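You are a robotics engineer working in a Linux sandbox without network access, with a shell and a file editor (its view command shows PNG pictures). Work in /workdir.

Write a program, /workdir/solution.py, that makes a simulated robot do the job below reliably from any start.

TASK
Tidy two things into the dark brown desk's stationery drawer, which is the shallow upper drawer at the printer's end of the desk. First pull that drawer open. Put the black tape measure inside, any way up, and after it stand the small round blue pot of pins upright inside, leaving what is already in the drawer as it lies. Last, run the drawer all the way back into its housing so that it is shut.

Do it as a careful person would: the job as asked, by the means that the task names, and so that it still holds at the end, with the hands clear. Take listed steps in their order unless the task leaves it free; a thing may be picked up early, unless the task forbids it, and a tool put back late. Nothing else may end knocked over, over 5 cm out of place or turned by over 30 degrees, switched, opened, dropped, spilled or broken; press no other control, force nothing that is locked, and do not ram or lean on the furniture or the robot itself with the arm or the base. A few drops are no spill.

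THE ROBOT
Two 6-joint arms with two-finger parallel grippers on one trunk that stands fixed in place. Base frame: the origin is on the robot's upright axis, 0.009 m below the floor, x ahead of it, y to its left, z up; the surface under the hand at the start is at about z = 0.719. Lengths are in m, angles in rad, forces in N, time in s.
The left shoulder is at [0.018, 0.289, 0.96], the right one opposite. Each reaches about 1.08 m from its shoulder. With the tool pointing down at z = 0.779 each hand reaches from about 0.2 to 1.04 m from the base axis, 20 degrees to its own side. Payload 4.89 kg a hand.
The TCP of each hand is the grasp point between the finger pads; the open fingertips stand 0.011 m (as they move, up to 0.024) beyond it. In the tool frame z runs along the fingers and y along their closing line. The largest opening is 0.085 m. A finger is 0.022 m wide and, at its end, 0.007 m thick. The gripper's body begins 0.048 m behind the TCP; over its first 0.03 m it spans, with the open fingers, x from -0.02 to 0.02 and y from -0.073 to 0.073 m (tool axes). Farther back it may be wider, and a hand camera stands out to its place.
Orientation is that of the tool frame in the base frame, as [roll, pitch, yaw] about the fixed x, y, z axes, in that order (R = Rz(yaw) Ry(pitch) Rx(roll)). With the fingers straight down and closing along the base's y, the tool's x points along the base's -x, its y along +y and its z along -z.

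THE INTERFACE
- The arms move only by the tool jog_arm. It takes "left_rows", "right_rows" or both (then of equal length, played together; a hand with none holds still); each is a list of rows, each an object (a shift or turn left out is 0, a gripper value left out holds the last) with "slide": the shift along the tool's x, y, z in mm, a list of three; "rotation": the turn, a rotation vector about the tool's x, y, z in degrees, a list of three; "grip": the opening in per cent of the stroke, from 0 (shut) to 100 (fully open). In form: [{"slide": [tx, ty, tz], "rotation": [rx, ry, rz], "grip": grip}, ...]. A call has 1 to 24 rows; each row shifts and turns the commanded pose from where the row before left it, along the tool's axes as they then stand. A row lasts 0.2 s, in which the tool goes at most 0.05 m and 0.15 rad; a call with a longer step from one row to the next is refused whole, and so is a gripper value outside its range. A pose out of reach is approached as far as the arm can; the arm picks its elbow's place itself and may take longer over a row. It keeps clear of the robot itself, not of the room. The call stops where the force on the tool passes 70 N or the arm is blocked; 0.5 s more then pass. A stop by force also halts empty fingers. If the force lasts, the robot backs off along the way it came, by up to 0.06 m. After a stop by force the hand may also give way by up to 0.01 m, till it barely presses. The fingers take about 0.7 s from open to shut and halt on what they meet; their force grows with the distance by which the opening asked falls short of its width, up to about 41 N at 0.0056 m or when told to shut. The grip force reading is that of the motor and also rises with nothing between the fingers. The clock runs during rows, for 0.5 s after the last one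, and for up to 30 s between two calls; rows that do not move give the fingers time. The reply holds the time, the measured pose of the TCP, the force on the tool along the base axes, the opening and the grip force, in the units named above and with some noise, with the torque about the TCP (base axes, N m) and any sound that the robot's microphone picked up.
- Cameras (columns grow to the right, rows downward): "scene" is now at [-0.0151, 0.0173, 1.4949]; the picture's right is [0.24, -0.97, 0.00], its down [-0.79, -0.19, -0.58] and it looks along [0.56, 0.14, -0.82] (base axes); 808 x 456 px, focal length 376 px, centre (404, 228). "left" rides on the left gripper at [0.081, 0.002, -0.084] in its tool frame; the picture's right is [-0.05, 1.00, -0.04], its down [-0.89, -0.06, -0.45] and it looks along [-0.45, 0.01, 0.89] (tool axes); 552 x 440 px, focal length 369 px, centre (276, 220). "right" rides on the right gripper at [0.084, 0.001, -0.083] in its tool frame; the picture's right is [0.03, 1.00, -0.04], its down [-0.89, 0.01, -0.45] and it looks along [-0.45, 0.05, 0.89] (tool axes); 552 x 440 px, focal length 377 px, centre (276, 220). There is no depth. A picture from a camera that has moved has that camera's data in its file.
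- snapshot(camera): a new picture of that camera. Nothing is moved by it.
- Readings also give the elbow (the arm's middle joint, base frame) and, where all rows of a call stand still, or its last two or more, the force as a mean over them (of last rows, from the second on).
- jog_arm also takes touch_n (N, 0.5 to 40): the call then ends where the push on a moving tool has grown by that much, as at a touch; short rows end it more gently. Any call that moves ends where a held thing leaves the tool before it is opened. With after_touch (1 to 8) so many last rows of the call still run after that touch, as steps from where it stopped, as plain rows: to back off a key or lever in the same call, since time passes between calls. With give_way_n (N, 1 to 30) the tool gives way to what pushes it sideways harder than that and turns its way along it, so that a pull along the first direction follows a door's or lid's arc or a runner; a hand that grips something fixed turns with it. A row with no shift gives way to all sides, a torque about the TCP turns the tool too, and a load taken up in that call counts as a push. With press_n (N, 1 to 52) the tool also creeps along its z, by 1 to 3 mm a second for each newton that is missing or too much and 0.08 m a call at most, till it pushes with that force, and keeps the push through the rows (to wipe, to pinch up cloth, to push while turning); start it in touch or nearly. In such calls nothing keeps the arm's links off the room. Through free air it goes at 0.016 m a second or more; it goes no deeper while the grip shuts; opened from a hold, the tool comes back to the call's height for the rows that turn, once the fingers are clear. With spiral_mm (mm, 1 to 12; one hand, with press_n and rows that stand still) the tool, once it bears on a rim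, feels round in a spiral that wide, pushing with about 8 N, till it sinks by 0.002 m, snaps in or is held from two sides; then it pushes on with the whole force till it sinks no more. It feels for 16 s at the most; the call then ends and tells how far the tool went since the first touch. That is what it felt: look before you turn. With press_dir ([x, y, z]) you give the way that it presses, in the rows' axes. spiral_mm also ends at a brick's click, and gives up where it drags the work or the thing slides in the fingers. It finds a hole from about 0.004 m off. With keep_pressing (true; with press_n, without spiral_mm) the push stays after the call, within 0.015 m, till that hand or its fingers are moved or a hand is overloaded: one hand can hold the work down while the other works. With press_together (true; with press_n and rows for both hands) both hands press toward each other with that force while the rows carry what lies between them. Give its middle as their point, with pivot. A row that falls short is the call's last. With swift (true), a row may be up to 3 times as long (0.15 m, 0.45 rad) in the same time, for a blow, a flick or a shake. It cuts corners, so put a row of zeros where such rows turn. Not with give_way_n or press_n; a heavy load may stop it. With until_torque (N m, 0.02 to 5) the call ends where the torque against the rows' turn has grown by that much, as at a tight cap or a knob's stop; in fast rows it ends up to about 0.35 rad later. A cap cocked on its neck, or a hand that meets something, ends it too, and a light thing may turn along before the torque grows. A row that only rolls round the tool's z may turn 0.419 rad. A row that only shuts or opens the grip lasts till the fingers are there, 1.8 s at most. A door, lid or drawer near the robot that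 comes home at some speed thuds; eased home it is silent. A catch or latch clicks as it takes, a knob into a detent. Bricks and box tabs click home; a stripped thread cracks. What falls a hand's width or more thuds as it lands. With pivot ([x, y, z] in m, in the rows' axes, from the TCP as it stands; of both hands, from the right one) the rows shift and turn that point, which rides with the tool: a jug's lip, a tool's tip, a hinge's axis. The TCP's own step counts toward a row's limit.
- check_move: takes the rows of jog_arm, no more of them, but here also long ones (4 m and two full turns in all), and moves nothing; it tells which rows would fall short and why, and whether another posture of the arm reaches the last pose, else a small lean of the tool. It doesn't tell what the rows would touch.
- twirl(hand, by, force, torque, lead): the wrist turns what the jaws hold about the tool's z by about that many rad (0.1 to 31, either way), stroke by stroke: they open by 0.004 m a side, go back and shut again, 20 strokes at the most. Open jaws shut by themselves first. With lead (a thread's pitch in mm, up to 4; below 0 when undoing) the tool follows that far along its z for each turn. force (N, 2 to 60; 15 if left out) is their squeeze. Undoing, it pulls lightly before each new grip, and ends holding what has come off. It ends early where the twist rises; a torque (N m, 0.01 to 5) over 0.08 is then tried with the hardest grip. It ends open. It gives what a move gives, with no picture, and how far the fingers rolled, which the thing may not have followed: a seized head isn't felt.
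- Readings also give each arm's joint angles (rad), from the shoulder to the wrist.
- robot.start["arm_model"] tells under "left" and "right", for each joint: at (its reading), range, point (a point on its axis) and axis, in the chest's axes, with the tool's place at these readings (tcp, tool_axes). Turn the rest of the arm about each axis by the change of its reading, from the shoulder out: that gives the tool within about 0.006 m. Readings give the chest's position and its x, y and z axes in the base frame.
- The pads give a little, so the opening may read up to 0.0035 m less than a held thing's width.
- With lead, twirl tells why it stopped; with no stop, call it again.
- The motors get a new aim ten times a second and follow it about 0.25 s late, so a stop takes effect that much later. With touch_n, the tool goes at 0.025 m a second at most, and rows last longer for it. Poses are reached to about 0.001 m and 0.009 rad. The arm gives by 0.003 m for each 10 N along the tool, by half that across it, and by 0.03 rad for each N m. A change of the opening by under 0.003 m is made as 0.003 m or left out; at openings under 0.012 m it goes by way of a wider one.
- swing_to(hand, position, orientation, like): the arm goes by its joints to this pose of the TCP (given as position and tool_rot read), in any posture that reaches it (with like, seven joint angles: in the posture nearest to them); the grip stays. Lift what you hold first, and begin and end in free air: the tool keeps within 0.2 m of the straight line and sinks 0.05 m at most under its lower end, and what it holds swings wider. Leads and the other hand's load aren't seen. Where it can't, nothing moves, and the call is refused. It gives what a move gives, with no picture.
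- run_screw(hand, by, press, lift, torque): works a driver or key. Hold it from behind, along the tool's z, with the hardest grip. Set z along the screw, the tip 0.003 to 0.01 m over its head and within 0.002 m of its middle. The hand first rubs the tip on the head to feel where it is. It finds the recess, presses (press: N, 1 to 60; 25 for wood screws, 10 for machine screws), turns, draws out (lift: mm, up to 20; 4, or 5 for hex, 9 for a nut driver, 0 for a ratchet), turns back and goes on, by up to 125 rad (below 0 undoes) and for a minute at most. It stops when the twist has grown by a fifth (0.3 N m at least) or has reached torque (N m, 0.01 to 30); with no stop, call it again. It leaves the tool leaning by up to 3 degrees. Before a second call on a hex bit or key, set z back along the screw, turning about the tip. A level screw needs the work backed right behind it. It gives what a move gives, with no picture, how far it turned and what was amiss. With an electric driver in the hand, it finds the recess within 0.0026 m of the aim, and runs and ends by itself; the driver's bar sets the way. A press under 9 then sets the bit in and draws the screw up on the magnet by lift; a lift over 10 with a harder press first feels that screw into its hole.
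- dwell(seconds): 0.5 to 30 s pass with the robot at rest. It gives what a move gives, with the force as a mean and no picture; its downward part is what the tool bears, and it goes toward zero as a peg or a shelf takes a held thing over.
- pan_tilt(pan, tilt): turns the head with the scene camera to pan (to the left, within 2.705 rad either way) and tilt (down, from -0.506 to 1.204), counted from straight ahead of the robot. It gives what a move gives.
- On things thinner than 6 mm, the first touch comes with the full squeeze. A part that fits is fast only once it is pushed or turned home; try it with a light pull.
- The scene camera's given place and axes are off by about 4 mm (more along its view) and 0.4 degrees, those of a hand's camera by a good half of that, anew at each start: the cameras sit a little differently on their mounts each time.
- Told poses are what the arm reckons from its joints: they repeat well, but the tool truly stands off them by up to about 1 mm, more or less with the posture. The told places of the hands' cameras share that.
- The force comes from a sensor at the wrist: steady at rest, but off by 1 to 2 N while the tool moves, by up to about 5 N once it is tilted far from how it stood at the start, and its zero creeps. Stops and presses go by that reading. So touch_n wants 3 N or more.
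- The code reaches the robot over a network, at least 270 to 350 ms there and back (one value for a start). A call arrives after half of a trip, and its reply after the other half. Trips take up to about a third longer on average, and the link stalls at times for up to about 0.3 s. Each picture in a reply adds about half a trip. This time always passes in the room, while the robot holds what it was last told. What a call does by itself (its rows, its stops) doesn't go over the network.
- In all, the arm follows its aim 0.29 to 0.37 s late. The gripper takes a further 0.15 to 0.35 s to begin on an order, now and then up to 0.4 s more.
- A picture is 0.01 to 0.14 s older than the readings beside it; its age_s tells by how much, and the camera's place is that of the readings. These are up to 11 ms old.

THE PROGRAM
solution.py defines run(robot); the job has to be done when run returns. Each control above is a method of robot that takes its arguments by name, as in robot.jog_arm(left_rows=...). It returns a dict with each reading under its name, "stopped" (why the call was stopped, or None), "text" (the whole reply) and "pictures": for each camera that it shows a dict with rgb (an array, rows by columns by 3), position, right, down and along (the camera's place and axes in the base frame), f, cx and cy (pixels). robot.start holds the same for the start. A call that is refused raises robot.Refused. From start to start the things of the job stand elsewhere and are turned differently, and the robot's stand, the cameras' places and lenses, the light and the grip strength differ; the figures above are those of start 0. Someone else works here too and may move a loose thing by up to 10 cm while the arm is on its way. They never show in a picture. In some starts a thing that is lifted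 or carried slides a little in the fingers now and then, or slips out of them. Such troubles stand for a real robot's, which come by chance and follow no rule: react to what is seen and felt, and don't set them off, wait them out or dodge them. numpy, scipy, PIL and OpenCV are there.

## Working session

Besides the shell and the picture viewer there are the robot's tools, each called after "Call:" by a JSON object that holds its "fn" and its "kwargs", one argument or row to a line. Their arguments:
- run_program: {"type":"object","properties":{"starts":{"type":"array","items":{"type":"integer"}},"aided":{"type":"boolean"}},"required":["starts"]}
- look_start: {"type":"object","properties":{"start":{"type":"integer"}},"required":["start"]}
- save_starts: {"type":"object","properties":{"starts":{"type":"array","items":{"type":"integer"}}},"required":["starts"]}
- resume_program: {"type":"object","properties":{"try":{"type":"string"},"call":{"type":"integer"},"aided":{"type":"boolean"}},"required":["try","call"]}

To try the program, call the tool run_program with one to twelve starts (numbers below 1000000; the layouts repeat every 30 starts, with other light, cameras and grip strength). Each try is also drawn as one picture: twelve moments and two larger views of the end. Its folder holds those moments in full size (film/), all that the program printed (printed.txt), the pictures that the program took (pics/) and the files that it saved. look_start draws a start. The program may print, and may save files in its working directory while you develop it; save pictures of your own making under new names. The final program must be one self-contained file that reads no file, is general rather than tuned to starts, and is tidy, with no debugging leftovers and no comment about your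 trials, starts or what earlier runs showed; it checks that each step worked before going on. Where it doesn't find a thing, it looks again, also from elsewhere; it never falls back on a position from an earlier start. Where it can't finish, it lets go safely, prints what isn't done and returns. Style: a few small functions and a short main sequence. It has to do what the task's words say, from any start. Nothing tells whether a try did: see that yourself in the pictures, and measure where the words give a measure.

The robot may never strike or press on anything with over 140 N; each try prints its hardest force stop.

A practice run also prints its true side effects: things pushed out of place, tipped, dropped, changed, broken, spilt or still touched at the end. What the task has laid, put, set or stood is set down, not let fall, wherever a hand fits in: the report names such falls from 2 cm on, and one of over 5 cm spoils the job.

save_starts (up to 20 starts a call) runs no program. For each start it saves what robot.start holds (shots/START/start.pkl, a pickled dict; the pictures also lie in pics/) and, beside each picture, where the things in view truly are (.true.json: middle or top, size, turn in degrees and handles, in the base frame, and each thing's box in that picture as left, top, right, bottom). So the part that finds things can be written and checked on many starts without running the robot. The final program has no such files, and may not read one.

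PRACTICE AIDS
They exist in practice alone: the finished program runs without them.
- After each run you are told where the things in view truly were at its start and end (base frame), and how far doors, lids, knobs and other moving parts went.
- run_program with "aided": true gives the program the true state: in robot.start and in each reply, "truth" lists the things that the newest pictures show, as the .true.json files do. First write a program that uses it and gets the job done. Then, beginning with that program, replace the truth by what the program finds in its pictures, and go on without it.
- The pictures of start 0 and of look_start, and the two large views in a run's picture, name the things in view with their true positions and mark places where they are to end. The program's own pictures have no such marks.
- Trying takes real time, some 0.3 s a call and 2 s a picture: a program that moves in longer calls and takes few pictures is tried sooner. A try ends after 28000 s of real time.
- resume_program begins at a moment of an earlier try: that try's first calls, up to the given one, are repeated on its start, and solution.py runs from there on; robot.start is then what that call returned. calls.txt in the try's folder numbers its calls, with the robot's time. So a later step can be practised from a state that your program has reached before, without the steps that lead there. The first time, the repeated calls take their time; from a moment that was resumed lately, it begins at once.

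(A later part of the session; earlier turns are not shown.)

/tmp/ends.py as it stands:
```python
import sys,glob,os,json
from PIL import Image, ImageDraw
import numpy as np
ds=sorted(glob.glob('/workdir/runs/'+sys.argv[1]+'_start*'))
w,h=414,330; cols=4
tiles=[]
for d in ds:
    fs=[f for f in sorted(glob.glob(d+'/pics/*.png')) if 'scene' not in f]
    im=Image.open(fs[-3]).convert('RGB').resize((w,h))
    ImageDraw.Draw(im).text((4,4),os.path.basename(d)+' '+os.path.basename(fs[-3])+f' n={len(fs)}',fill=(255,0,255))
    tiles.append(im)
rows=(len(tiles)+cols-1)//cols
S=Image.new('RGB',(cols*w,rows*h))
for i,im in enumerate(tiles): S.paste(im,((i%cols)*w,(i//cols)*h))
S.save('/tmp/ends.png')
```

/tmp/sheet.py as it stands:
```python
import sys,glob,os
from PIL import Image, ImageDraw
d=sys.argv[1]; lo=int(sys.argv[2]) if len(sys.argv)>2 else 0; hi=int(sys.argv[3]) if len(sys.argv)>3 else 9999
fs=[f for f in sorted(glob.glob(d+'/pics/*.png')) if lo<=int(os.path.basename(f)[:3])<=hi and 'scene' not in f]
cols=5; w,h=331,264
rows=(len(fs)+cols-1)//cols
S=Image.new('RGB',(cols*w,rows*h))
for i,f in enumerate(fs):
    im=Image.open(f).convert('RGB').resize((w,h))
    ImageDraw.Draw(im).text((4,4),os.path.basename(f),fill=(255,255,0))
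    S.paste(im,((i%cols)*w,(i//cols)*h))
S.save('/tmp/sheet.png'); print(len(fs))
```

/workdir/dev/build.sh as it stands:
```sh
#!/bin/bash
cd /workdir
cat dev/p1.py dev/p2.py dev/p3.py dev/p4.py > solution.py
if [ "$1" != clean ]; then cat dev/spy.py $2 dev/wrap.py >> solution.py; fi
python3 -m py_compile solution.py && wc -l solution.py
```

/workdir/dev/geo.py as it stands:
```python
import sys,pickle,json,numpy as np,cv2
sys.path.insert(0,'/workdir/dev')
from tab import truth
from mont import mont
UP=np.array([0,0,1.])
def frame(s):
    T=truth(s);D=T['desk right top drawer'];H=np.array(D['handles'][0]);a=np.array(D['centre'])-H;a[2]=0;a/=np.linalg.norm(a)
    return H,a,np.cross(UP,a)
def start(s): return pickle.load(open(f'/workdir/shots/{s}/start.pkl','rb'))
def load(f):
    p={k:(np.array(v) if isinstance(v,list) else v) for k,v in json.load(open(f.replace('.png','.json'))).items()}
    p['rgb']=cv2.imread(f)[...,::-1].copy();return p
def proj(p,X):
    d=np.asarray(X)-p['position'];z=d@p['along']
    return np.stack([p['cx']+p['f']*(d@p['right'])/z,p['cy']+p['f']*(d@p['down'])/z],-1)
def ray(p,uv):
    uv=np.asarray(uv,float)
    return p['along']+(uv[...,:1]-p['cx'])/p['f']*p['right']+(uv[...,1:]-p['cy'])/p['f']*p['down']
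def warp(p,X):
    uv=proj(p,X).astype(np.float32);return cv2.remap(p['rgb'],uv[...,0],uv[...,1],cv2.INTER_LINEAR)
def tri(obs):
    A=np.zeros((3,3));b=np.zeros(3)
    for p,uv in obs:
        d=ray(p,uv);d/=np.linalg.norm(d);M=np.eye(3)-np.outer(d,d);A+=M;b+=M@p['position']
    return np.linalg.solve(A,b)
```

```bash
cd /workdir && python3 /tmp/ends.py 039
```

```text
(no output)
```

View /tmp/ends.png

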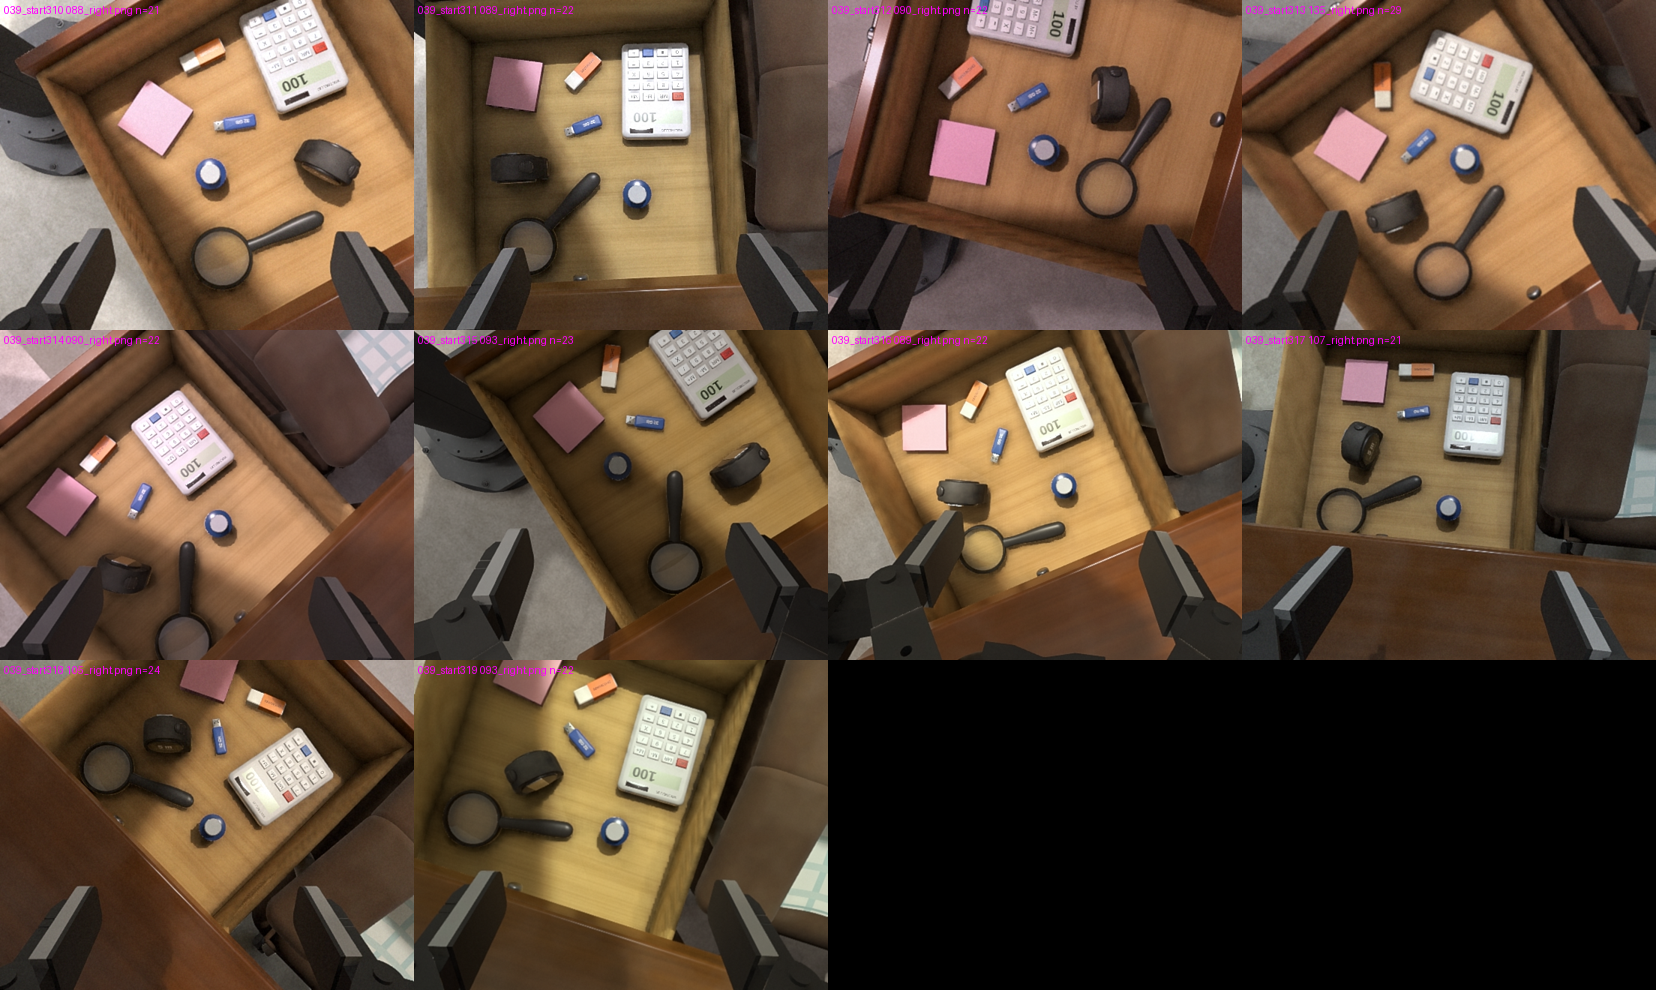

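Call:
{"fn": "run_program", "kwargs": {
  "starts": [320,321,322,323,324,325,326,327,328,329]
}}

```text
start 320: the program ran to its end; ended at 221 s after 89 calls; force stops 0; side effects: none; picture: runs/040_start320/film.png
truly, at the start (base frame, m): desk right top drawer middle [0.789, -0.296, 0.564], slid to 0.0 (shut 0.0, open 0.38); tape measure middle [0.797, -0.06, 0.75], turned 65.0 degrees; pot of pins middle [0.588, -0.274, 0.739], turned 114.0 degrees; copy holder middle [0.926, -0.581, 1.021], turned -137.0 degrees; wire spool middle [0.993, 0.013, 0.742], turned -47.0 degrees; office chair seat middle [0.695, 0.563, 0.751], turned to -0.0 degrees (shut 0.0, open 360.0); desk right writing slide middle [0.809, -0.318, 0.668], slid to 0.0 (shut 0.0, open 0.3); seat cloth middle [0.844, 0.347, 0.56], its own corners [[0.835, 0.125, 0.561], [1.056, 0.331, 0.561], [0.855, 0.558, 0.561], [0.633, 0.352, 0.561]], 100% lying open; stapler arm middle [0.968, -0.505, 0.758], turned to -0.0 degrees (shut 0.0, open 9.0)
truly, at the end (base frame, m): desk right top drawer middle [0.789, -0.296, 0.564], slid to 0.0 (shut 0.0, open 0.38); tape measure middle [0.72, -0.369, 0.571], turned 74.0 degrees; pot of pins middle [0.891, -0.293, 0.56], turned -177.0 degrees; desk right writing slide middle [0.809, -0.318, 0.668], slid to 0.0 (shut 0.0, open 0.3); calculator middle [0.806, -0.174, 0.548], turned -139.0 degrees; wire spool middle [0.993, 0.013, 0.742], turned -47.0 degrees
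truly, parts that move: desk right top drawer slides from 0 (shut) to 380 (open) mm: 0 at the start, 0 to 366.1 on the way, 0 at the end; office chair seat turns from 0 (shut) to 360 (open) degrees: -0 at the start, -0 to -0 on the way, -0 at the end; desk right writing slide slides from 0 (shut) to 300 (open) mm: 0 at the start, 0 to 0 on the way, 0 at the end; stapler arm turns from 0 (shut) to 9 (open) degrees: -0 at the start, -0 to -0 on the way, -0 at the end; desk right file drawer slides from 0 (shut) to 400 (open) mm: 0 at the start, 0 to 0 on the way, 0 at the end; printer power switch turns from 0 (shut) to 18 (open) degrees: -0 at the start, -0 to -0 on the way, -0 at the end
Done: both things are in the drawer, and it is shut.

start 321: the program ran to its end; ended at 244 s after 103 calls; force stops 0; side effects: none; picture: runs/040_start321/film.png
truly, at the start (base frame, m): desk right top drawer middle [0.835, -0.235, 0.558], slid to 0.0 (shut 0.0, open 0.38); tape measure middle [0.718, -0.185, 0.744], turned 147.0 degrees; pot of pins middle [0.694, -0.322, 0.733], turned -175.0 degrees
truly, at the end (base frame, m): desk right top drawer middle [0.835, -0.235, 0.558], slid to 0.0 (shut 0.0, open 0.38); tape measure middle [0.851, -0.263, 0.565], turned 143.0 degrees; pot of pins middle [0.753, -0.301, 0.554], turned -176.0 degrees; desk right writing slide middle [0.858, -0.253, 0.662], slid to 0.0 (shut 0.0, open 0.3); calculator middle [0.839, -0.103, 0.542], turned -144.0 degrees
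truly, parts that move: desk right top drawer slides from 0 (shut) to 380 (open) mm: 0 at the start, 0 to 369.6 on the way, 0 at the end; desk right writing slide slides from 0 (shut) to 300 (open) mm: 0 at the start, 0 to 0 on the way, 0 at the end; desk right file drawer slides from 0 (shut) to 400 (open) mm: 0 at the start, 0 to 0 on the way, 0 at the end; stapler arm turns from 0 (shut) to 9 (open) degrees: -0 at the start, -0 to -0 on the way, -0 at the end; printer power switch turns from 0 (shut) to 18 (open) degrees: -0 at the start, -0 to -0 on the way, -0 at the end
Done: both things are in the drawer, and it is shut.

start 322: the program ran to its end; ended at 194 s after 84 calls; force stops 0; side effects: none; picture: runs/040_start322/film.png
truly, at the start (base frame, m): desk right top drawer middle [0.852, -0.285, 0.555], slid to 0.0 (shut 0.0, open 0.38); tape measure middle [0.944, -0.293, 0.741], turned 157.0 degrees; pot of pins middle [0.786, -0.108, 0.73], turned -68.0 degrees; desk right writing slide middle [0.872, -0.307, 0.659], slid to 0.0 (shut 0.0, open 0.3); copy holder middle [0.988, -0.57, 1.012], turned -137.0 degrees
truly, at the end (base frame, m): desk right top drawer middle [0.852, -0.285, 0.555], slid to -0.0 (shut 0.0, open 0.38); tape measure middle [0.901, -0.317, 0.562], turned 163.0 degrees; pot of pins middle [0.773, -0.334, 0.551], turned -54.0 degrees; sticky notes middle [0.697, -0.279, 0.534], turned -136.0 degrees; desk right writing slide middle [0.872, -0.307, 0.659], slid to 0.0 (shut 0.0, open 0.3); calculator middle [0.882, -0.159, 0.539], turned -127.0 degrees
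truly, parts that move: desk right top drawer slides from 0 (shut) to 380 (open) mm: 0 at the start, 0 to 355.6 on the way, -0 at the end; desk right writing slide slides from 0 (shut) to 300 (open) mm: 0 at the start, 0 to 0 on the way, 0 at the end; desk right file drawer slides from 0 (shut) to 400 (open) mm: 0 at the start, 0 to 0 on the way, 0 at the end; stapler arm turns from 0 (shut) to 9 (open) degrees: -0 at the start, -0 to -0 on the way, -0 at the end
Done: both things are in the drawer, and it is shut.

start 323: the program ran to its end; ended at 302 s after 122 calls; force stops 0; side effects: none; picture: runs/040_start323/film.png
truly, at the start (base frame, m): desk right top drawer middle [0.62, -0.371, 0.556], slid to 0.0 (shut 0.0, open 0.38); tape measure middle [1.032, -0.412, 0.742], turned -29.0 degrees; pot of pins middle [0.816, -0.395, 0.731], turned 125.0 degrees; copy holder middle [0.55, -0.68, 1.013], turned -175.0 degrees; desk right writing slide middle [0.622, -0.401, 0.66], slid to 0.0 (shut 0.0, open 0.3); stapler arm middle [0.605, -0.689, 0.75], turned to -0.0 degrees (shut 0.0, open 9.0); stapler middle [0.606, -0.689, 0.725], turned 155.0 degrees
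truly, at the end (base frame, m): desk right top drawer middle [0.62, -0.371, 0.556], slid to 0.0 (shut 0.0, open 0.38); tape measure middle [0.629, -0.411, 0.563], turned -115.0 degrees; sticky notes middle [0.497, -0.269, 0.535], turned 161.0 degrees; desk right writing slide middle [0.622, -0.401, 0.66], slid to 0.0 (shut 0.0, open 0.3); calculator middle [0.718, -0.282, 0.54], turned -178.0 degrees
truly, parts that move: desk right top drawer slides from 0 (shut) to 380 (open) mm: 0 at the start, 0 to 359.5 on the way, 0 at the end; desk right writing slide slides from 0 (shut) to 300 (open) mm: 0 at the start, 0 to 0 on the way, 0 at the end; stapler arm turns from 0 (shut) to 9 (open) degrees: -0 at the start, -0 to -0 on the way, -0 at the end; desk right file drawer slides from 0 (shut) to 400 (open) mm: 0 at the start, 0 to 0 on the way, 0 at the end; desk lamp power switch turns from 0 (shut) to 18 (open) degrees: -0 at the start, -0 to -0 on the way, -0 at the end; desk lamp head turns from -20 (shut) to 30 (open) degrees: 0.3 at the start, 0.3 to 0.3 on the way, 0.3 at the end
Done: both things are in the drawer, and it is shut.

start 324: the program ran to its end; ended at 297 s after 130 calls; force stops 0; side effects: none; picture: runs/040_start324/film.png
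truly, at the start (base frame, m): desk right top drawer middle [0.784, -0.27, 0.557], slid to 0.0 (shut 0.0, open 0.38); tape measure middle [0.791, -0.278, 0.744], turned 126.0 degrees; pot of pins middle [1.029, -0.26, 0.733], turned -166.0 degrees
truly, at the end (base frame, m): desk right top drawer middle [0.784, -0.27, 0.557], slid to 0.0 (shut 0.0, open 0.38); tape measure middle [0.834, -0.305, 0.565], turned 137.0 degrees; pot of pins middle [0.709, -0.332, 0.554], turned 177.0 degrees; desk right writing slide middle [0.805, -0.29, 0.662], slid to 0.0 (shut 0.0, open 0.3); calculator middle [0.807, -0.152, 0.541], turned -147.0 degrees
truly, parts that move: desk right top drawer slides from 0 (shut) to 380 (open) mm: 0 at the start, 0 to 367.2 on the way, 0 at the end; desk right writing slide slides from 0 (shut) to 300 (open) mm: 0 at the start, 0 to 0 on the way, 0 at the end; desk right file drawer slides from 0 (shut) to 400 (open) mm: 0 at the start, 0 to 0 on the way, 0 at the end; stapler arm turns from 0 (shut) to 9 (open) degrees: -0 at the start, -0 to -0 on the way, -0 at the end; desk lamp head turns from -20 (shut) to 30 (open) degrees: 0.3 at the start, 0.3 to 0.3 on the way, 0.3 at the end; printer power switch turns from 0 (shut) to 18 (open) degrees: -0 at the start, -0 to -0 on the way, -0 at the end
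Done: both things are in the drawer, and it is shut.

start 325: the program ran to its end; ended at 209 s after 84 calls; force stops 0; side effects: none; picture: runs/040_start325/film.png
truly, at the start (base frame, m): desk right top drawer middle [0.808, -0.162, 0.564], slid to 0.0 (shut 0.0, open 0.38); tape measure middle [0.985, -0.132, 0.751], turned -49.0 degrees; pot of pins middle [0.74, -0.076, 0.74], turned -92.0 degrees; desk right writing slide middle [0.83, -0.181, 0.668], slid to 0.0 (shut 0.0, open 0.3); copy holder middle [0.979, -0.428, 1.021], turned -130.0 degrees
truly, at the end (base frame, m): desk right top drawer middle [0.808, -0.162, 0.564], slid to -0.0 (shut 0.0, open 0.38); tape measure middle [0.905, -0.163, 0.572], turned -25.0 degrees; pot of pins middle [0.749, -0.19, 0.561], turned -89.0 degrees; desk right writing slide middle [0.83, -0.181, 0.668], slid to 0.0 (shut 0.0, open 0.3); calculator middle [0.814, -0.038, 0.548], turned -130.0 degrees; wire spool middle [0.996, 0.071, 0.742], turned -40.0 degrees
truly, parts that move: desk right top drawer slides from 0 (shut) to 380 (open) mm: 0 at the start, 0 to 364.8 on the way, -0 at the end; desk right writing slide slides from 0 (shut) to 300 (open) mm: 0 at the start, 0 to 0 on the way, 0 at the end; desk right file drawer slides from 0 (shut) to 400 (open) mm: 0 at the start, 0 to 0 on the way, 0 at the end; stapler arm turns from 0 (shut) to 9 (open) degrees: -0 at the start, -0 to -0 on the way, -0 at the end
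Done: both things are in the drawer, and it is shut.

start 326: the program ran to its end; ended at 217 s after 86 calls; force stops 0; side effects: none; picture: runs/040_start326/film.png
truly, at the start (base frame, m): desk right top drawer middle [0.86, -0.361, 0.548], slid to 0.0 (shut 0.0, open 0.38); tape measure middle [0.973, -0.017, 0.734], turned 91.0 degrees; pot of pins middle [0.939, -0.353, 0.723], turned -64.0 degrees; desk right writing slide middle [0.879, -0.384, 0.652], slid to 0.0 (shut 0.0, open 0.3)
truly, at the end (base frame, m): desk right top drawer middle [0.86, -0.361, 0.548], slid to -0.0 (shut 0.0, open 0.38); tape measure middle [0.922, -0.409, 0.555], turned -20.0 degrees; pot of pins middle [0.784, -0.411, 0.544], turned -50.0 degrees; sticky notes middle [0.706, -0.351, 0.527], turned -151.0 degrees; desk right writing slide middle [0.879, -0.384, 0.652], slid to 0.0 (shut 0.0, open 0.3); calculator middle [0.888, -0.244, 0.532], turned -142.0 degrees; wire spool middle [1.062, -0.187, 0.726], turned -50.0 degrees
truly, parts that move: desk right top drawer slides from 0 (shut) to 380 (open) mm: 0 at the start, 0 to 365.3 on the way, -0 at the end; desk right writing slide slides from 0 (shut) to 300 (open) mm: 0 at the start, 0 to 0 on the way, 0 at the end; desk right file drawer slides from 0 (shut) to 400 (open) mm: 0 at the start, 0 to 0 on the way, 0 at the end; stapler arm turns from 0 (shut) to 9 (open) degrees: -0 at the start, -0 to -0 on the way, -0 at the end
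Done: both things are in the drawer, and it is shut.

start 327: the program ran to its end; ended at 244 s after 99 calls; force stops 0; side effects: none; picture: runs/040_start327/film.png
truly, at the start (base frame, m): desk right top drawer middle [0.838, -0.265, 0.554], slid to 0.0 (shut 0.0, open 0.38); tape measure middle [0.936, 0.054, 0.741], turned -88.0 degrees; pot of pins middle [0.96, -0.183, 0.73], turned -162.0 degrees; copy holder middle [1.008, -0.531, 1.011], turned -130.0 degrees; desk right writing slide middle [0.861, -0.284, 0.658], slid to 0.0 (shut 0.0, open 0.3); stapler arm middle [1.053, -0.498, 0.748], turned to -0.0 degrees (shut 0.0, open 9.0); stapler middle [1.054, -0.498, 0.723], turned -160.0 degrees
truly, at the end (base frame, m): desk right top drawer middle [0.838, -0.265, 0.554], slid to 0.0 (shut 0.0, open 0.38); tape measure middle [0.851, -0.298, 0.562], turned -115.0 degrees; pot of pins middle [0.931, -0.248, 0.551], turned -74.0 degrees; desk right writing slide middle [0.861, -0.284, 0.658], slid to 0.0 (shut 0.0, open 0.3); calculator middle [0.849, -0.141, 0.538], turned -127.0 degrees
truly, parts that move: desk right top drawer slides from 0 (shut) to 380 (open) mm: 0 at the start, 0 to 359.4 on the way, 0 at the end; desk right writing slide slides from 0 (shut) to 300 (open) mm: 0 at the start, 0 to 0 on the way, 0 at the end; stapler arm turns from 0 (shut) to 9 (open) degrees: -0 at the start, -0 to -0 on the way, -0 at the end; desk right file drawer slides from 0 (shut) to 400 (open) mm: 0 at the start, 0 to 0 on the way, 0 at the end
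Done: both things are in the drawer, and it is shut.

start 328: the program ran to its end; ended at 231 s after 100 calls; force stops 0; side effects: none; picture: runs/040_start328/film.png
truly, at the start (base frame, m): desk right top drawer middle [0.795, -0.264, 0.549], slid to 0.0 (shut 0.0, open 0.38); tape measure middle [1.031, -0.042, 0.735], turned 117.0 degrees; pot of pins middle [0.698, -0.155, 0.724], turned 77.0 degrees; copy holder middle [0.963, -0.532, 1.006], turned -131.0 degrees; desk right writing slide middle [0.818, -0.284, 0.653], slid to 0.0 (shut 0.0, open 0.3); stapler arm middle [0.978, -0.472, 0.743], turned to -0.0 degrees (shut 0.0, open 9.0); stapler middle [0.979, -0.472, 0.718], turned -169.0 degrees; office chair seat middle [0.609, 0.579, 0.736], turned to -0.0 degrees (shut 0.0, open 360.0)
truly, at the end (base frame, m): desk right top drawer middle [0.519, -0.029, 0.549], slid to 0.3628 (shut 0.0, open 0.38); tape measure middle [0.464, -0.099, 0.556], turned -71.0 degrees; inside of the desk right top drawer top [0.562, -0.065, 0.523], turned -131.0 degrees; pot of pins middle [0.698, -0.155, 0.724], turned 77.0 degrees; wire spool middle [1.126, 0.129, 0.727], turned -41.0 degrees
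truly, parts that move: desk right top drawer slides from 0 (shut) to 380 (open) mm: 0 at the start, 0 to 362.8 on the way, 362.8 at the end; desk right writing slide slides from 0 (shut) to 300 (open) mm: 0 at the start, 0 to 0 on the way, 0 at the end; stapler arm turns from 0 (shut) to 9 (open) degrees: -0 at the start, -0 to -0 on the way, -0 at the end; office chair seat turns from 0 (shut) to 360 (open) degrees: -0 at the start, -0 to -0 on the way, -0 at the end; desk right file drawer slides from 0 (shut) to 400 (open) mm: -0 at the start, -0 to -0 on the way, -0 at the end; desk lamp power switch turns from 0 (shut) to 18 (open) degrees: -0 at the start, -0 to -0 on the way, -0 at the end
Stopped, as the left arm is blocked. Not done: put the tape measure in, stand the pot of pins in, shut the drawer.

start 329: the program ran to its end; ended at 198 s after 83 calls; force stops 0; side effects: none; picture: runs/040_start329/film.png
truly, at the start (base frame, m): desk right top drawer middle [0.874, -0.365, 0.554], slid to 0.0 (shut 0.0, open 0.38); tape measure middle [0.84, -0.254, 0.741], turned -83.0 degrees; pot of pins middle [0.926, -0.332, 0.73], turned 10.0 degrees
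truly, at the end (base frame, m): desk right top drawer middle [0.874, -0.365, 0.554], slid to -0.0 (shut 0.0, open 0.38); tape measure middle [0.82, -0.438, 0.562], turned -79.0 degrees; pot of pins middle [0.953, -0.383, 0.551], turned 4.0 degrees; sticky notes middle [0.72, -0.349, 0.533], turned -139.0 degrees; desk right writing slide middle [0.893, -0.387, 0.659], slid to 0.0 (shut 0.0, open 0.3); calculator middle [0.904, -0.243, 0.538], turned -143.0 degrees
truly, parts that move: desk right top drawer slides from 0 (shut) to 380 (open) mm: 0 at the start, 0 to 364 on the way, -0 at the end; desk right writing slide slides from 0 (shut) to 300 (open) mm: 0 at the start, 0 to 0 on the way, 0 at the end; desk right file drawer slides from 0 (shut) to 400 (open) mm: 0 at the start, 0 to 0 on the way, 0 at the end; stapler arm turns from 0 (shut) to 9 (open) degrees: -0 at the start, -0 to -0 on the way, -0 at the end
Done: both things are in the drawer, and it is shut.
```

View /workdir/runs/040_start328/film.png

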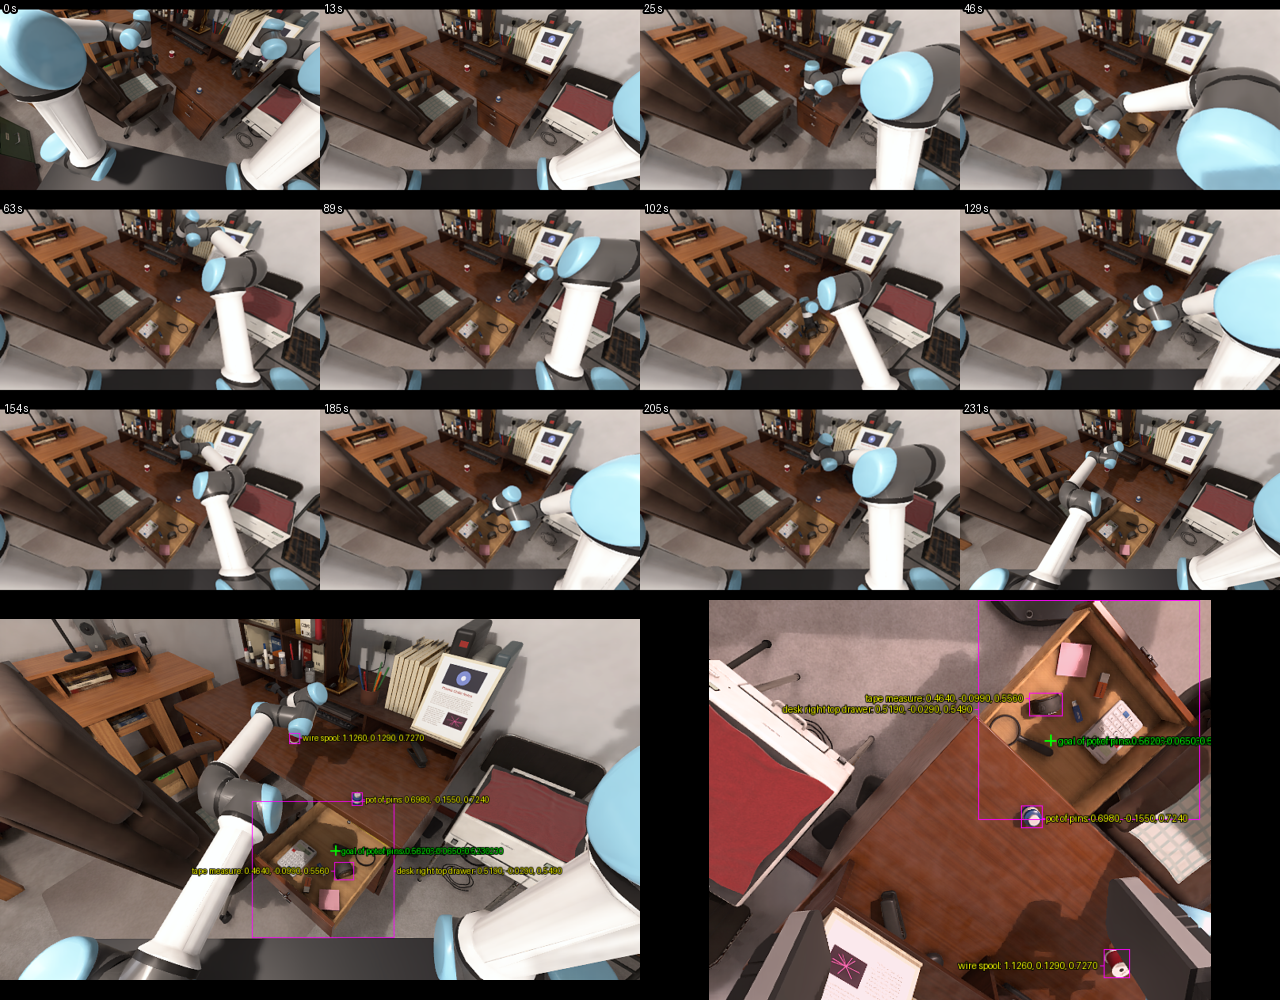

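```bash
cd /workdir && sed -n 20,100p runs/040_start328/calls.txt | sed 's/ s jog_arm/j/;s/ s snapshot/S/' | tr '\n' ';'; python3 /tmp/sheet.py runs/040_start328 25 200
```

```text
20 44.0j;21 46.3j;22 49.8j;23 50.1S;24 52.4j;25 52.7S;26 57.1j;27 57.4S;28 62.7j;29 63.0S;30 66.6j;31 66.9S;32 73.2j;33 73.5S;34 75.6j;35 79.5j;36 81.9j;37 83.6j;38 88.9j;39 93.6j;40 96.8j;41 100.6j;42 102.1j;43 104.2j;44 106.8j;45 107.9j;46 109.5j;47 109.8S;48 111.9j;49 112.2S;50 117.5j;51 117.8S;52 122.7j;53 123.0S;54 128.9j;55 129.2S;56 131.8j;57 132.2S;58 138.3j;59 138.6S;60 142.6j;61 142.9S;62 146.3j;63 146.7S;64 150.2j;65 150.5S;66 153.8j;67 154.1S;68 157.7j;69 158.0S;70 163.3j;71 163.6S;72 166.4j;73 166.7S;74 169.2j;75 169.5S;76 174.3j;77 174.6S;78 178.7j;79 179.0S;80 184.7j;81 185.0S;82 187.8j;83 188.1S;84 194.2j;85 194.5S;86 198.0j;87 198.3S;88 201.5j;89 201.8S;90 205.4j;91 205.8S;92 208.9j;93 209.2S;94 216.5j;95 219.8j;96 223.5j;97 227.5j;98 227.8S;99 230.2j;100 231.3j;31
```

View /tmp/sheet.png

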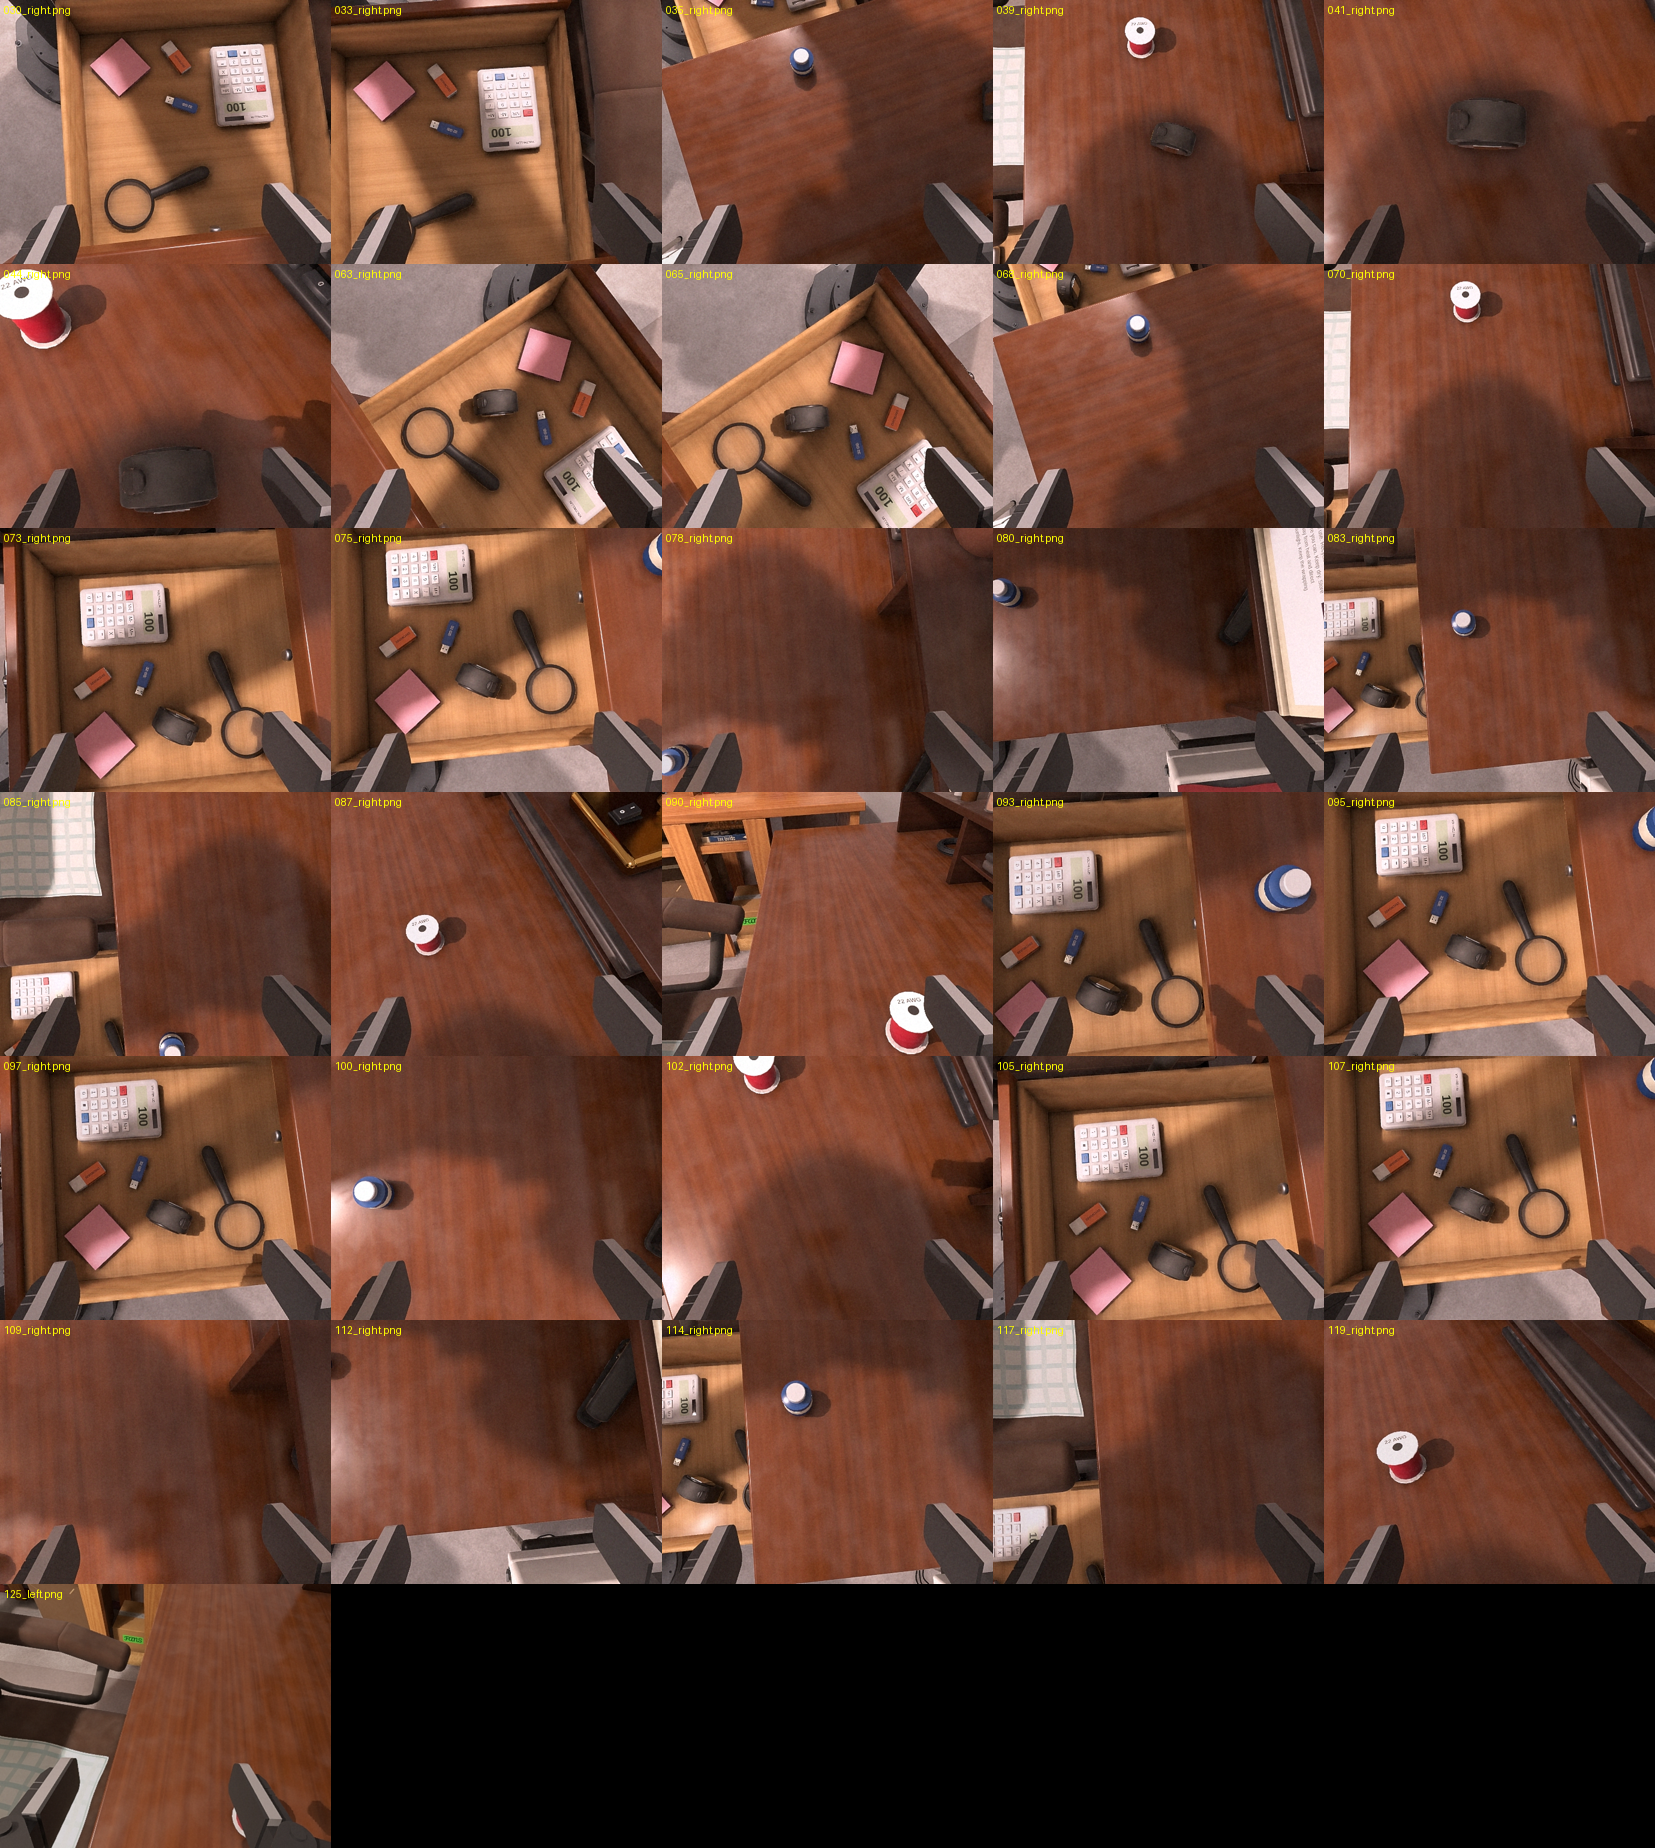

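```bash
cd /workdir && dev/build.sh spy && cat dev/t_spot.py dev/replay.py dev/lib.py dev/fake.py
```

```text
980 solution.py
import sys,time; sys.path.insert(0,'dev')
from t_corner import *
exec(open('dev/p3.py').read())
E={}
for s in shots(sys.argv[1]):
    if s['tag'] in('handle','corner0'): continue
    F=Frame(); F.origin,F.axes=desk_frame(s['truth']['desk right top drawer']); p=handpic(s['file'],F)
    for th in (TAPE,POT):
        if s['tag']=='drawer':
            D=Drawer(None,bar_grip(HANDLE)-[s['truth']['desk right top drawer']['now'],0,0,0,0]); r=spot(p,th,D.inside,.2)
            if r: print('DRAWER',s['file'][14:],th.name,round(r.score,2),r.place)
            continue
        t=s['truth'][th.name]; c=F.from_base(t['centre']); uv=p.project(c); ty=np.radians(t['yaw'])-np.arctan2(F.axes[1,0],F.axes[0,0])
        vis=30<uv[0]<522 and 30<uv[1]<410 and np.isfinite(p.warmth[int(uv[1])-20:int(uv[1])+20,int(uv[0])-20:int(uv[0])+20]).all()
        d=np.linalg.norm(c-p.eye)
        t0=time.time(); r=spot(p,th,DESK,.45); tag=f"{s['file'][14:]} {s['tag']} {th.name[:4]} vis={vis} d={d:.2f} sl={np.arccos((p.eye-c)[2]/d):.2f}"
        if r is None:
            if vis: print('MISS',tag)
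            continue
        e=(r.place[:2]-c[:2])*1000; ey=(np.degrees(r.place[2]-ty)+90)%180-90 if th is TAPE else 0; lie=[l is r.lie for l in th.lies].index(True)
        if np.linalg.norm(e)>8 or abs(ey)>8 or lie: print('BAD',tag,e.round(),round(ey),'lie',lie,round(r.score,2),r.place[:2])
        elif vis: E.setdefault((th.name,s['tag']==th.name),[]).append([*e,ey,r.score,time.time()-t0])
for k,v in E.items(): print(k,len(v),np.mean(v,0),np.std(v,0),np.min(v,0))
import sys,pickle,glob,os,json,time; sys.path.insert(0,'/workdir/dev')
import geo
from mont import mont
exec(''.join(open(f'/workdir/dev/p{i}.py').read() for i in (1,2,3,4)))
np.set_printoptions(precision=3,suppress=True,linewidth=200)
Arm.parked=False
class R: pass
def pictures(run):
    """(file, Picture, body) for each picture that the program made"""
    d='/workdir/runs/'+run; K=pickle.load(open(d+'/frames.pkl','rb')); files=sorted(glob.glob(d+'/pics/*.png'))
    files=[d+f'/pics/000_{n}.png' for n in('scene','right','left')]+[f for f in files if '/000_' not in f]
    r=R(); r.start=geo.start(0)
    for a in K[0]['arms'].values(): r.start.update(a)
    j=0
    for k in K:
        while np.linalg.norm(np.subtract(json.load(open(files[j][:-4]+'.json'))['position'],k['position']))>3e-4: j+=1
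        f=files[j]; j+=1
        def make(k=k,f=f):
            b=Body(r); b.frame.origin,b.frame.axes=k['origin'],k['axes']
            for a in b.arms: a.state.update(k['arms'].get(a.name,{})); a.parked=a.name not in k['arms']
            return Picture(geo.load(f),[a for a in b.arms if a.name in k['arms']]),b
        yield f,make,k
import numpy as np, cv2, pickle
from scipy.spatial.transform import Rotation as Rot
UP=np.array([0,0,1.])
def unit(v): v=np.asarray(v,float); return v/np.linalg.norm(v)
def tool_axes(yaw,tilt=0.,roll=0.):
    """fingers down, camera looking toward yaw; tilt leans fingers toward yaw"""
    base=np.diag([-1.,1,-1])
    return Rot.from_euler('z',yaw).as_matrix()@Rot.from_euler('y',-tilt).as_matrix()@base@Rot.from_euler('z',roll).as_matrix()
class Bot:
    def __init__(s,robot):
        s.r=robot; s.st=dict(robot.start); s.truth={}; s.take(robot.start)
    def take(s,rep):
        s.st.update(rep)
        tr=rep.get('truth')
        if tr:
            for t in (tr['things'] if isinstance(tr,dict) else tr): s.truth[t['name']]=t
        return rep
    def pose(s,h): return np.array(s.st[h+'_position']),Rot.from_euler('xyz',s.st[h+'_tool_rot']).as_matrix()
    def rows(s,h,p=None,R=None,step=.045,turn=.14,grip=None):
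        p0,R0=s.pose(h); p=p0 if p is None else np.asarray(p,float); R=R0 if R is None else R
        rv=Rot.from_matrix(R0.T@R).as_rotvec()
        n=max(1,int(np.ceil(max(np.linalg.norm(p-p0)/step,np.linalg.norm(rv)/turn))))
        out=[]
        for i in range(n):
            Ri=R0@Rot.from_rotvec(rv*i/n).as_matrix()
            row={'slide':(Ri.T@(p-p0)/n*1000).tolist(),'rotation':np.degrees(rv/n).tolist()}
            if grip is not None: row['grip']=float(grip)
            out.append(row)
        return out
    def move(s,h,p=None,R=None,step=.045,turn=.14,grip=None,**kw):
        rows=s.rows(h,p,R,step,turn,grip)
        for i in range(0,len(rows),24):
            rep=s.take(s.r.jog_arm(**{h+'_rows':rows[i:i+24]},**kw))
            if rep['stopped']: break
        print('move',h,None if p is None else np.round(p,4),'->',s.st[h+'_position'],'F',s.st[h+'_contact_force'],'w',s.st[h+'_gripper_width'],s.st[h+'_grasp_force'],'q',s.st[h+'_joint angles'],'t',s.st['time_s'],rep['stopped'],list(rep.get('pictures',{})))
        return rep
    def grip(s,h,g):
        rep=s.take(s.r.jog_arm(**{h+'_rows':[{'grip':float(g)}]}))
        print('grip',g,s.st[h+'_gripper_width'],s.st[h+'_grasp_force'],'F',s.st[h+'_contact_force'],rep['stopped']); return rep
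    def snap(s,c): return s.take(s.r.snapshot(camera=c))['pictures'][c]
import sys; sys.path.insert(0,'/workdir/dev')
import geo, numpy as np
from tab import truth
class R: pass
def arms(M,s):
    r=R(); r.start=geo.start(s); A=M.Arm(r,'right'); B=M.Arm(r,'left'); A.other,B.other=B,A
    H,a,l=geo.frame(s); yaw=np.arctan2(a[1],a[0])
    M.reframe(A,H-M.about_z(yaw)@np.array([-.006,.231,-.11]),yaw)
    return A,B,yaw
```

Call:
{"fn": "run_program", "kwargs": {
  "starts": [328],
  "aided": true
}}

```text
start 328: the program ran to its end; ended at 325 s after 136 calls; force stops 0; side effects: none; picture: runs/041_start328/film.png
truly, at the start (base frame, m): desk right top drawer middle [0.795, -0.264, 0.549], slid to 0.0 (shut 0.0, open 0.38); tape measure middle [1.031, -0.042, 0.735], turned 117.0 degrees; pot of pins middle [0.698, -0.155, 0.724], turned 77.0 degrees; copy holder middle [0.963, -0.532, 1.006], turned -131.0 degrees; desk right writing slide middle [0.818, -0.284, 0.653], slid to 0.0 (shut 0.0, open 0.3); stapler arm middle [0.978, -0.472, 0.743], turned to -0.0 degrees (shut 0.0, open 9.0); stapler middle [0.979, -0.472, 0.718], turned -169.0 degrees; office chair seat middle [0.609, 0.579, 0.736], turned to -0.0 degrees (shut 0.0, open 360.0)
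truly, at the end (base frame, m): desk right top drawer middle [0.795, -0.264, 0.549], slid to 0.0 (shut 0.0, open 0.38); tape measure middle [0.734, -0.341, 0.556], turned -69.0 degrees; pot of pins middle [0.898, -0.242, 0.545], turned 65.0 degrees; eraser middle [0.691, -0.19, 0.529], turned 171.0 degrees; sticky notes middle [0.634, -0.273, 0.528], turned -92.0 degrees; desk right writing slide middle [0.818, -0.284, 0.653], slid to 0.0 (shut 0.0, open 0.3); calculator middle [0.809, -0.144, 0.533], turned -131.0 degrees; usb stick middle [0.758, -0.245, 0.527], turned -154.0 degrees
truly, parts that move: desk right top drawer slides from 0 (shut) to 380 (open) mm: 0 at the start, 0 to 362.2 on the way, 0 at the end; desk right writing slide slides from 0 (shut) to 300 (open) mm: 0 at the start, 0 to 0 on the way, 0 at the end; stapler arm turns from 0 (shut) to 9 (open) degrees: -0 at the start, -0 to -0 on the way, -0 at the end; office chair seat turns from 0 (shut) to 360 (open) degrees: -0 at the start, -0 to -0 on the way, -0 at the end; desk right file drawer slides from 0 (shut) to 400 (open) mm: -0 at the start, -0 to -0 on the way, -0 at the end; desk lamp power switch turns from 0 (shut) to 18 (open) degrees: -0 at the start, -0 to -0 on the way, -0 at the end
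Done: both things are in the drawer, and it is shut. take:1r carry:1 take:1r carry:1 45 pics
```

```bash
cd /workdir && dev/build.sh clean; python3 dev/rep.py 041; cat dev/t_all.py; cat dev/v_layer.py; nproc; ls runs/*/frames.pkl | wc -l
```

```text
906 solution.py
041_start328 corr[ 0.06 -0.02  0.08] ex[0.84, 0.77] bar[(-3, 0.78), (-3, 0.78)] w0.0692 g40 F15/15 tb4
     T.55 T.91 T.85 [T r l-0.7 w0.070] <T> Td- T- T- Td.64 Td- T- T- T- T- T- T- Td- Td.6 Td- T- T- Td.62 Td- T- T- T- T- T- T- Td.61 Td.81 P.83 P.88 P.91 [T r l0.0 w0.040] <T> Pd.88 Pd.88
    !  210.9 l move<travel<look_down_at 24 p[0.8597, 0.2316, 0.9691] F[0.4, -0.4, 1.0] w0.0851 g0.2 ["stopped left hand out of reach, approached as far as the arm can: row 23 (row 23: the arm would meet the robot's body; short by 0.012 
    !  313.4 r move<shut_drawer 24 p[0.6204, -0.1145, 0.5927] F[-0.2, -1.1, -0.5] w0.0692 g39.0 stopped in row 9 (right hand): the force on the tool changed by as much as was asked; the commanded pose now lies on the row's line, as far 
"""spot() on every logged picture of whole aided runs"""
import sys; sys.path.insert(0,'/workdir/dev')
from replay import *
from multiprocessing import Pool
cv2.setNumThreads(1)
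def one(run):
    S=json.load(open(f'runs/{run}/shots.json')); out=[]
    for s,(f,make,k) in zip(S,list(pictures(run))[3:]):
        if 'find_' in s['who'] or not s['truth']: continue
        p,b=make(); now=s['truth']['desk right top drawer']['now']; D=Drawer(None,drawn_out(now))
        aim=p.on_level(p.centre,0.)
        for surface in (DESK,D.inside):
            if (surface is DESK)!=(p.on_level(p.centre,surface.level)[0]>0): continue
            for th in (TAPE,POT):
                t=s['truth'].get(th.name)
                if not t: continue
                c=b.frame.from_base(t['centre']); uv=p.project(c); ty=np.radians(t['yaw'])-np.arctan2(b.frame.axes[1,0],b.frame.axes[0,0])
                vis=(c[2]>0)==(surface is DESK) and 30<uv[0]<522 and 30<uv[1]<410 and np.isfinite(p.warmth[int(uv[1])-20:int(uv[1])+20,int(uv[0])-20:int(uv[0])+20]).all()
                r=spot(p,th,surface,.3)
                o=dict(f=f[14:],th=th.name[:4],sf='desk' if surface is DESK else 'drawer',vis=bool(vis),tilt=t['tilt'],who=s['who'][:8],score=0)
                if r: o.update(score=round(float(r.score),2),e=((r.place[:2]-c[:2])*1000).round(),ey=round((np.degrees(r.place[2]-ty)+90)%180-90),lie=[l is r.lie for l in th.lies].index(True),at=r.place[:2].round(2))
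                out.append(o)
    return out
if __name__=='__main__':
    runs=sorted(os.path.basename(os.path.dirname(f)) for a in sys.argv[1:] for f in glob.glob(f'runs/{a}*/frames.pkl'))
    with Pool() as P: O=sum(P.map(one,runs,1),[])
    G={}
    for o in O:
        hit=o['score'] and np.linalg.norm(o['e'])<25
        if hit and o['vis']: G.setdefault((o['sf'],o['th'],'lying' if o['tilt']>45 else 'up'),[]).append(o)
        elif o['score'] and not hit: G.setdefault((o['sf'],o['th'],'FALSE'),[]).append(o)
        if o['vis'] and not hit: print('MISS',*o.values())
        elif hit and o['vis'] and (o['score']<.7 or np.linalg.norm(o['e'])>8 or o['lie']!=(45<o['tilt']<135)): print('WEAK',*o.values())
        elif not hit and o['score']>.55: print('FALSE',*o.values())
    for k,v in sorted(G.items()): print(k,len(v),np.percentile([o['score'] for o in v],[0,10,50,90,100]),'' if k[2]=='FALSE' else np.percentile([np.linalg.norm(o['e']) for o in v],[50,90,100]))
import sys; sys.path.insert(0,'/workdir/dev')
from replay import *
ims=[]
for a in sys.argv[1:]:
    run,n,w=a.split(':'); th=TAPE if w=='t' else POT
    S=json.load(open(f'runs/{run}/shots.json'))
    for s,(f,make,k) in zip(S,list(pictures(run))[3:]):
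        if f'/{n}_' not in f: continue
        p,b=make(); t=b.frame.from_base(s['truth'][th.name]['centre']); c=p.project(t)
        sf=DESK if t[2]>0 else Drawer(None,drawn_out(s['truth']['desk right top drawer']['now'])).inside
        on=surface_pixels(p,sf)[1]; L=colours(p,sf,on)[th.lies[0].parts[0][0]]
        size=0.07*p.focal/np.linalg.norm(p.eye-t); z=110/size; M=z*np.c_[np.eye(2),size-c]
        im=cv2.warpAffine(cv2.imread(f),M,(220,220),flags=cv2.INTER_CUBIC); im=np.uint8(255*(im/255)**.7)
        l=cv2.cvtColor(cv2.warpAffine(np.uint8(127+127*L),M,(220,220)),cv2.COLOR_GRAY2BGR)
        r=spot(p,th,sf,.2)
        if r:
            for _,pts in r.lie.parts: cv2.polylines(l,[cv2.convexHull(np.int32(z*(p.project(placed(pts,r.place,sf.level))+size-c)))],True,(0,0,255))
            cv2.putText(im,f'{r.score:.2f}',(2,14),0,.5,(255,255,255))
        ims.append(np.vstack([im,l]))
mont(ims,'/tmp/m.png',min(7,len(ims)))
2
54
```

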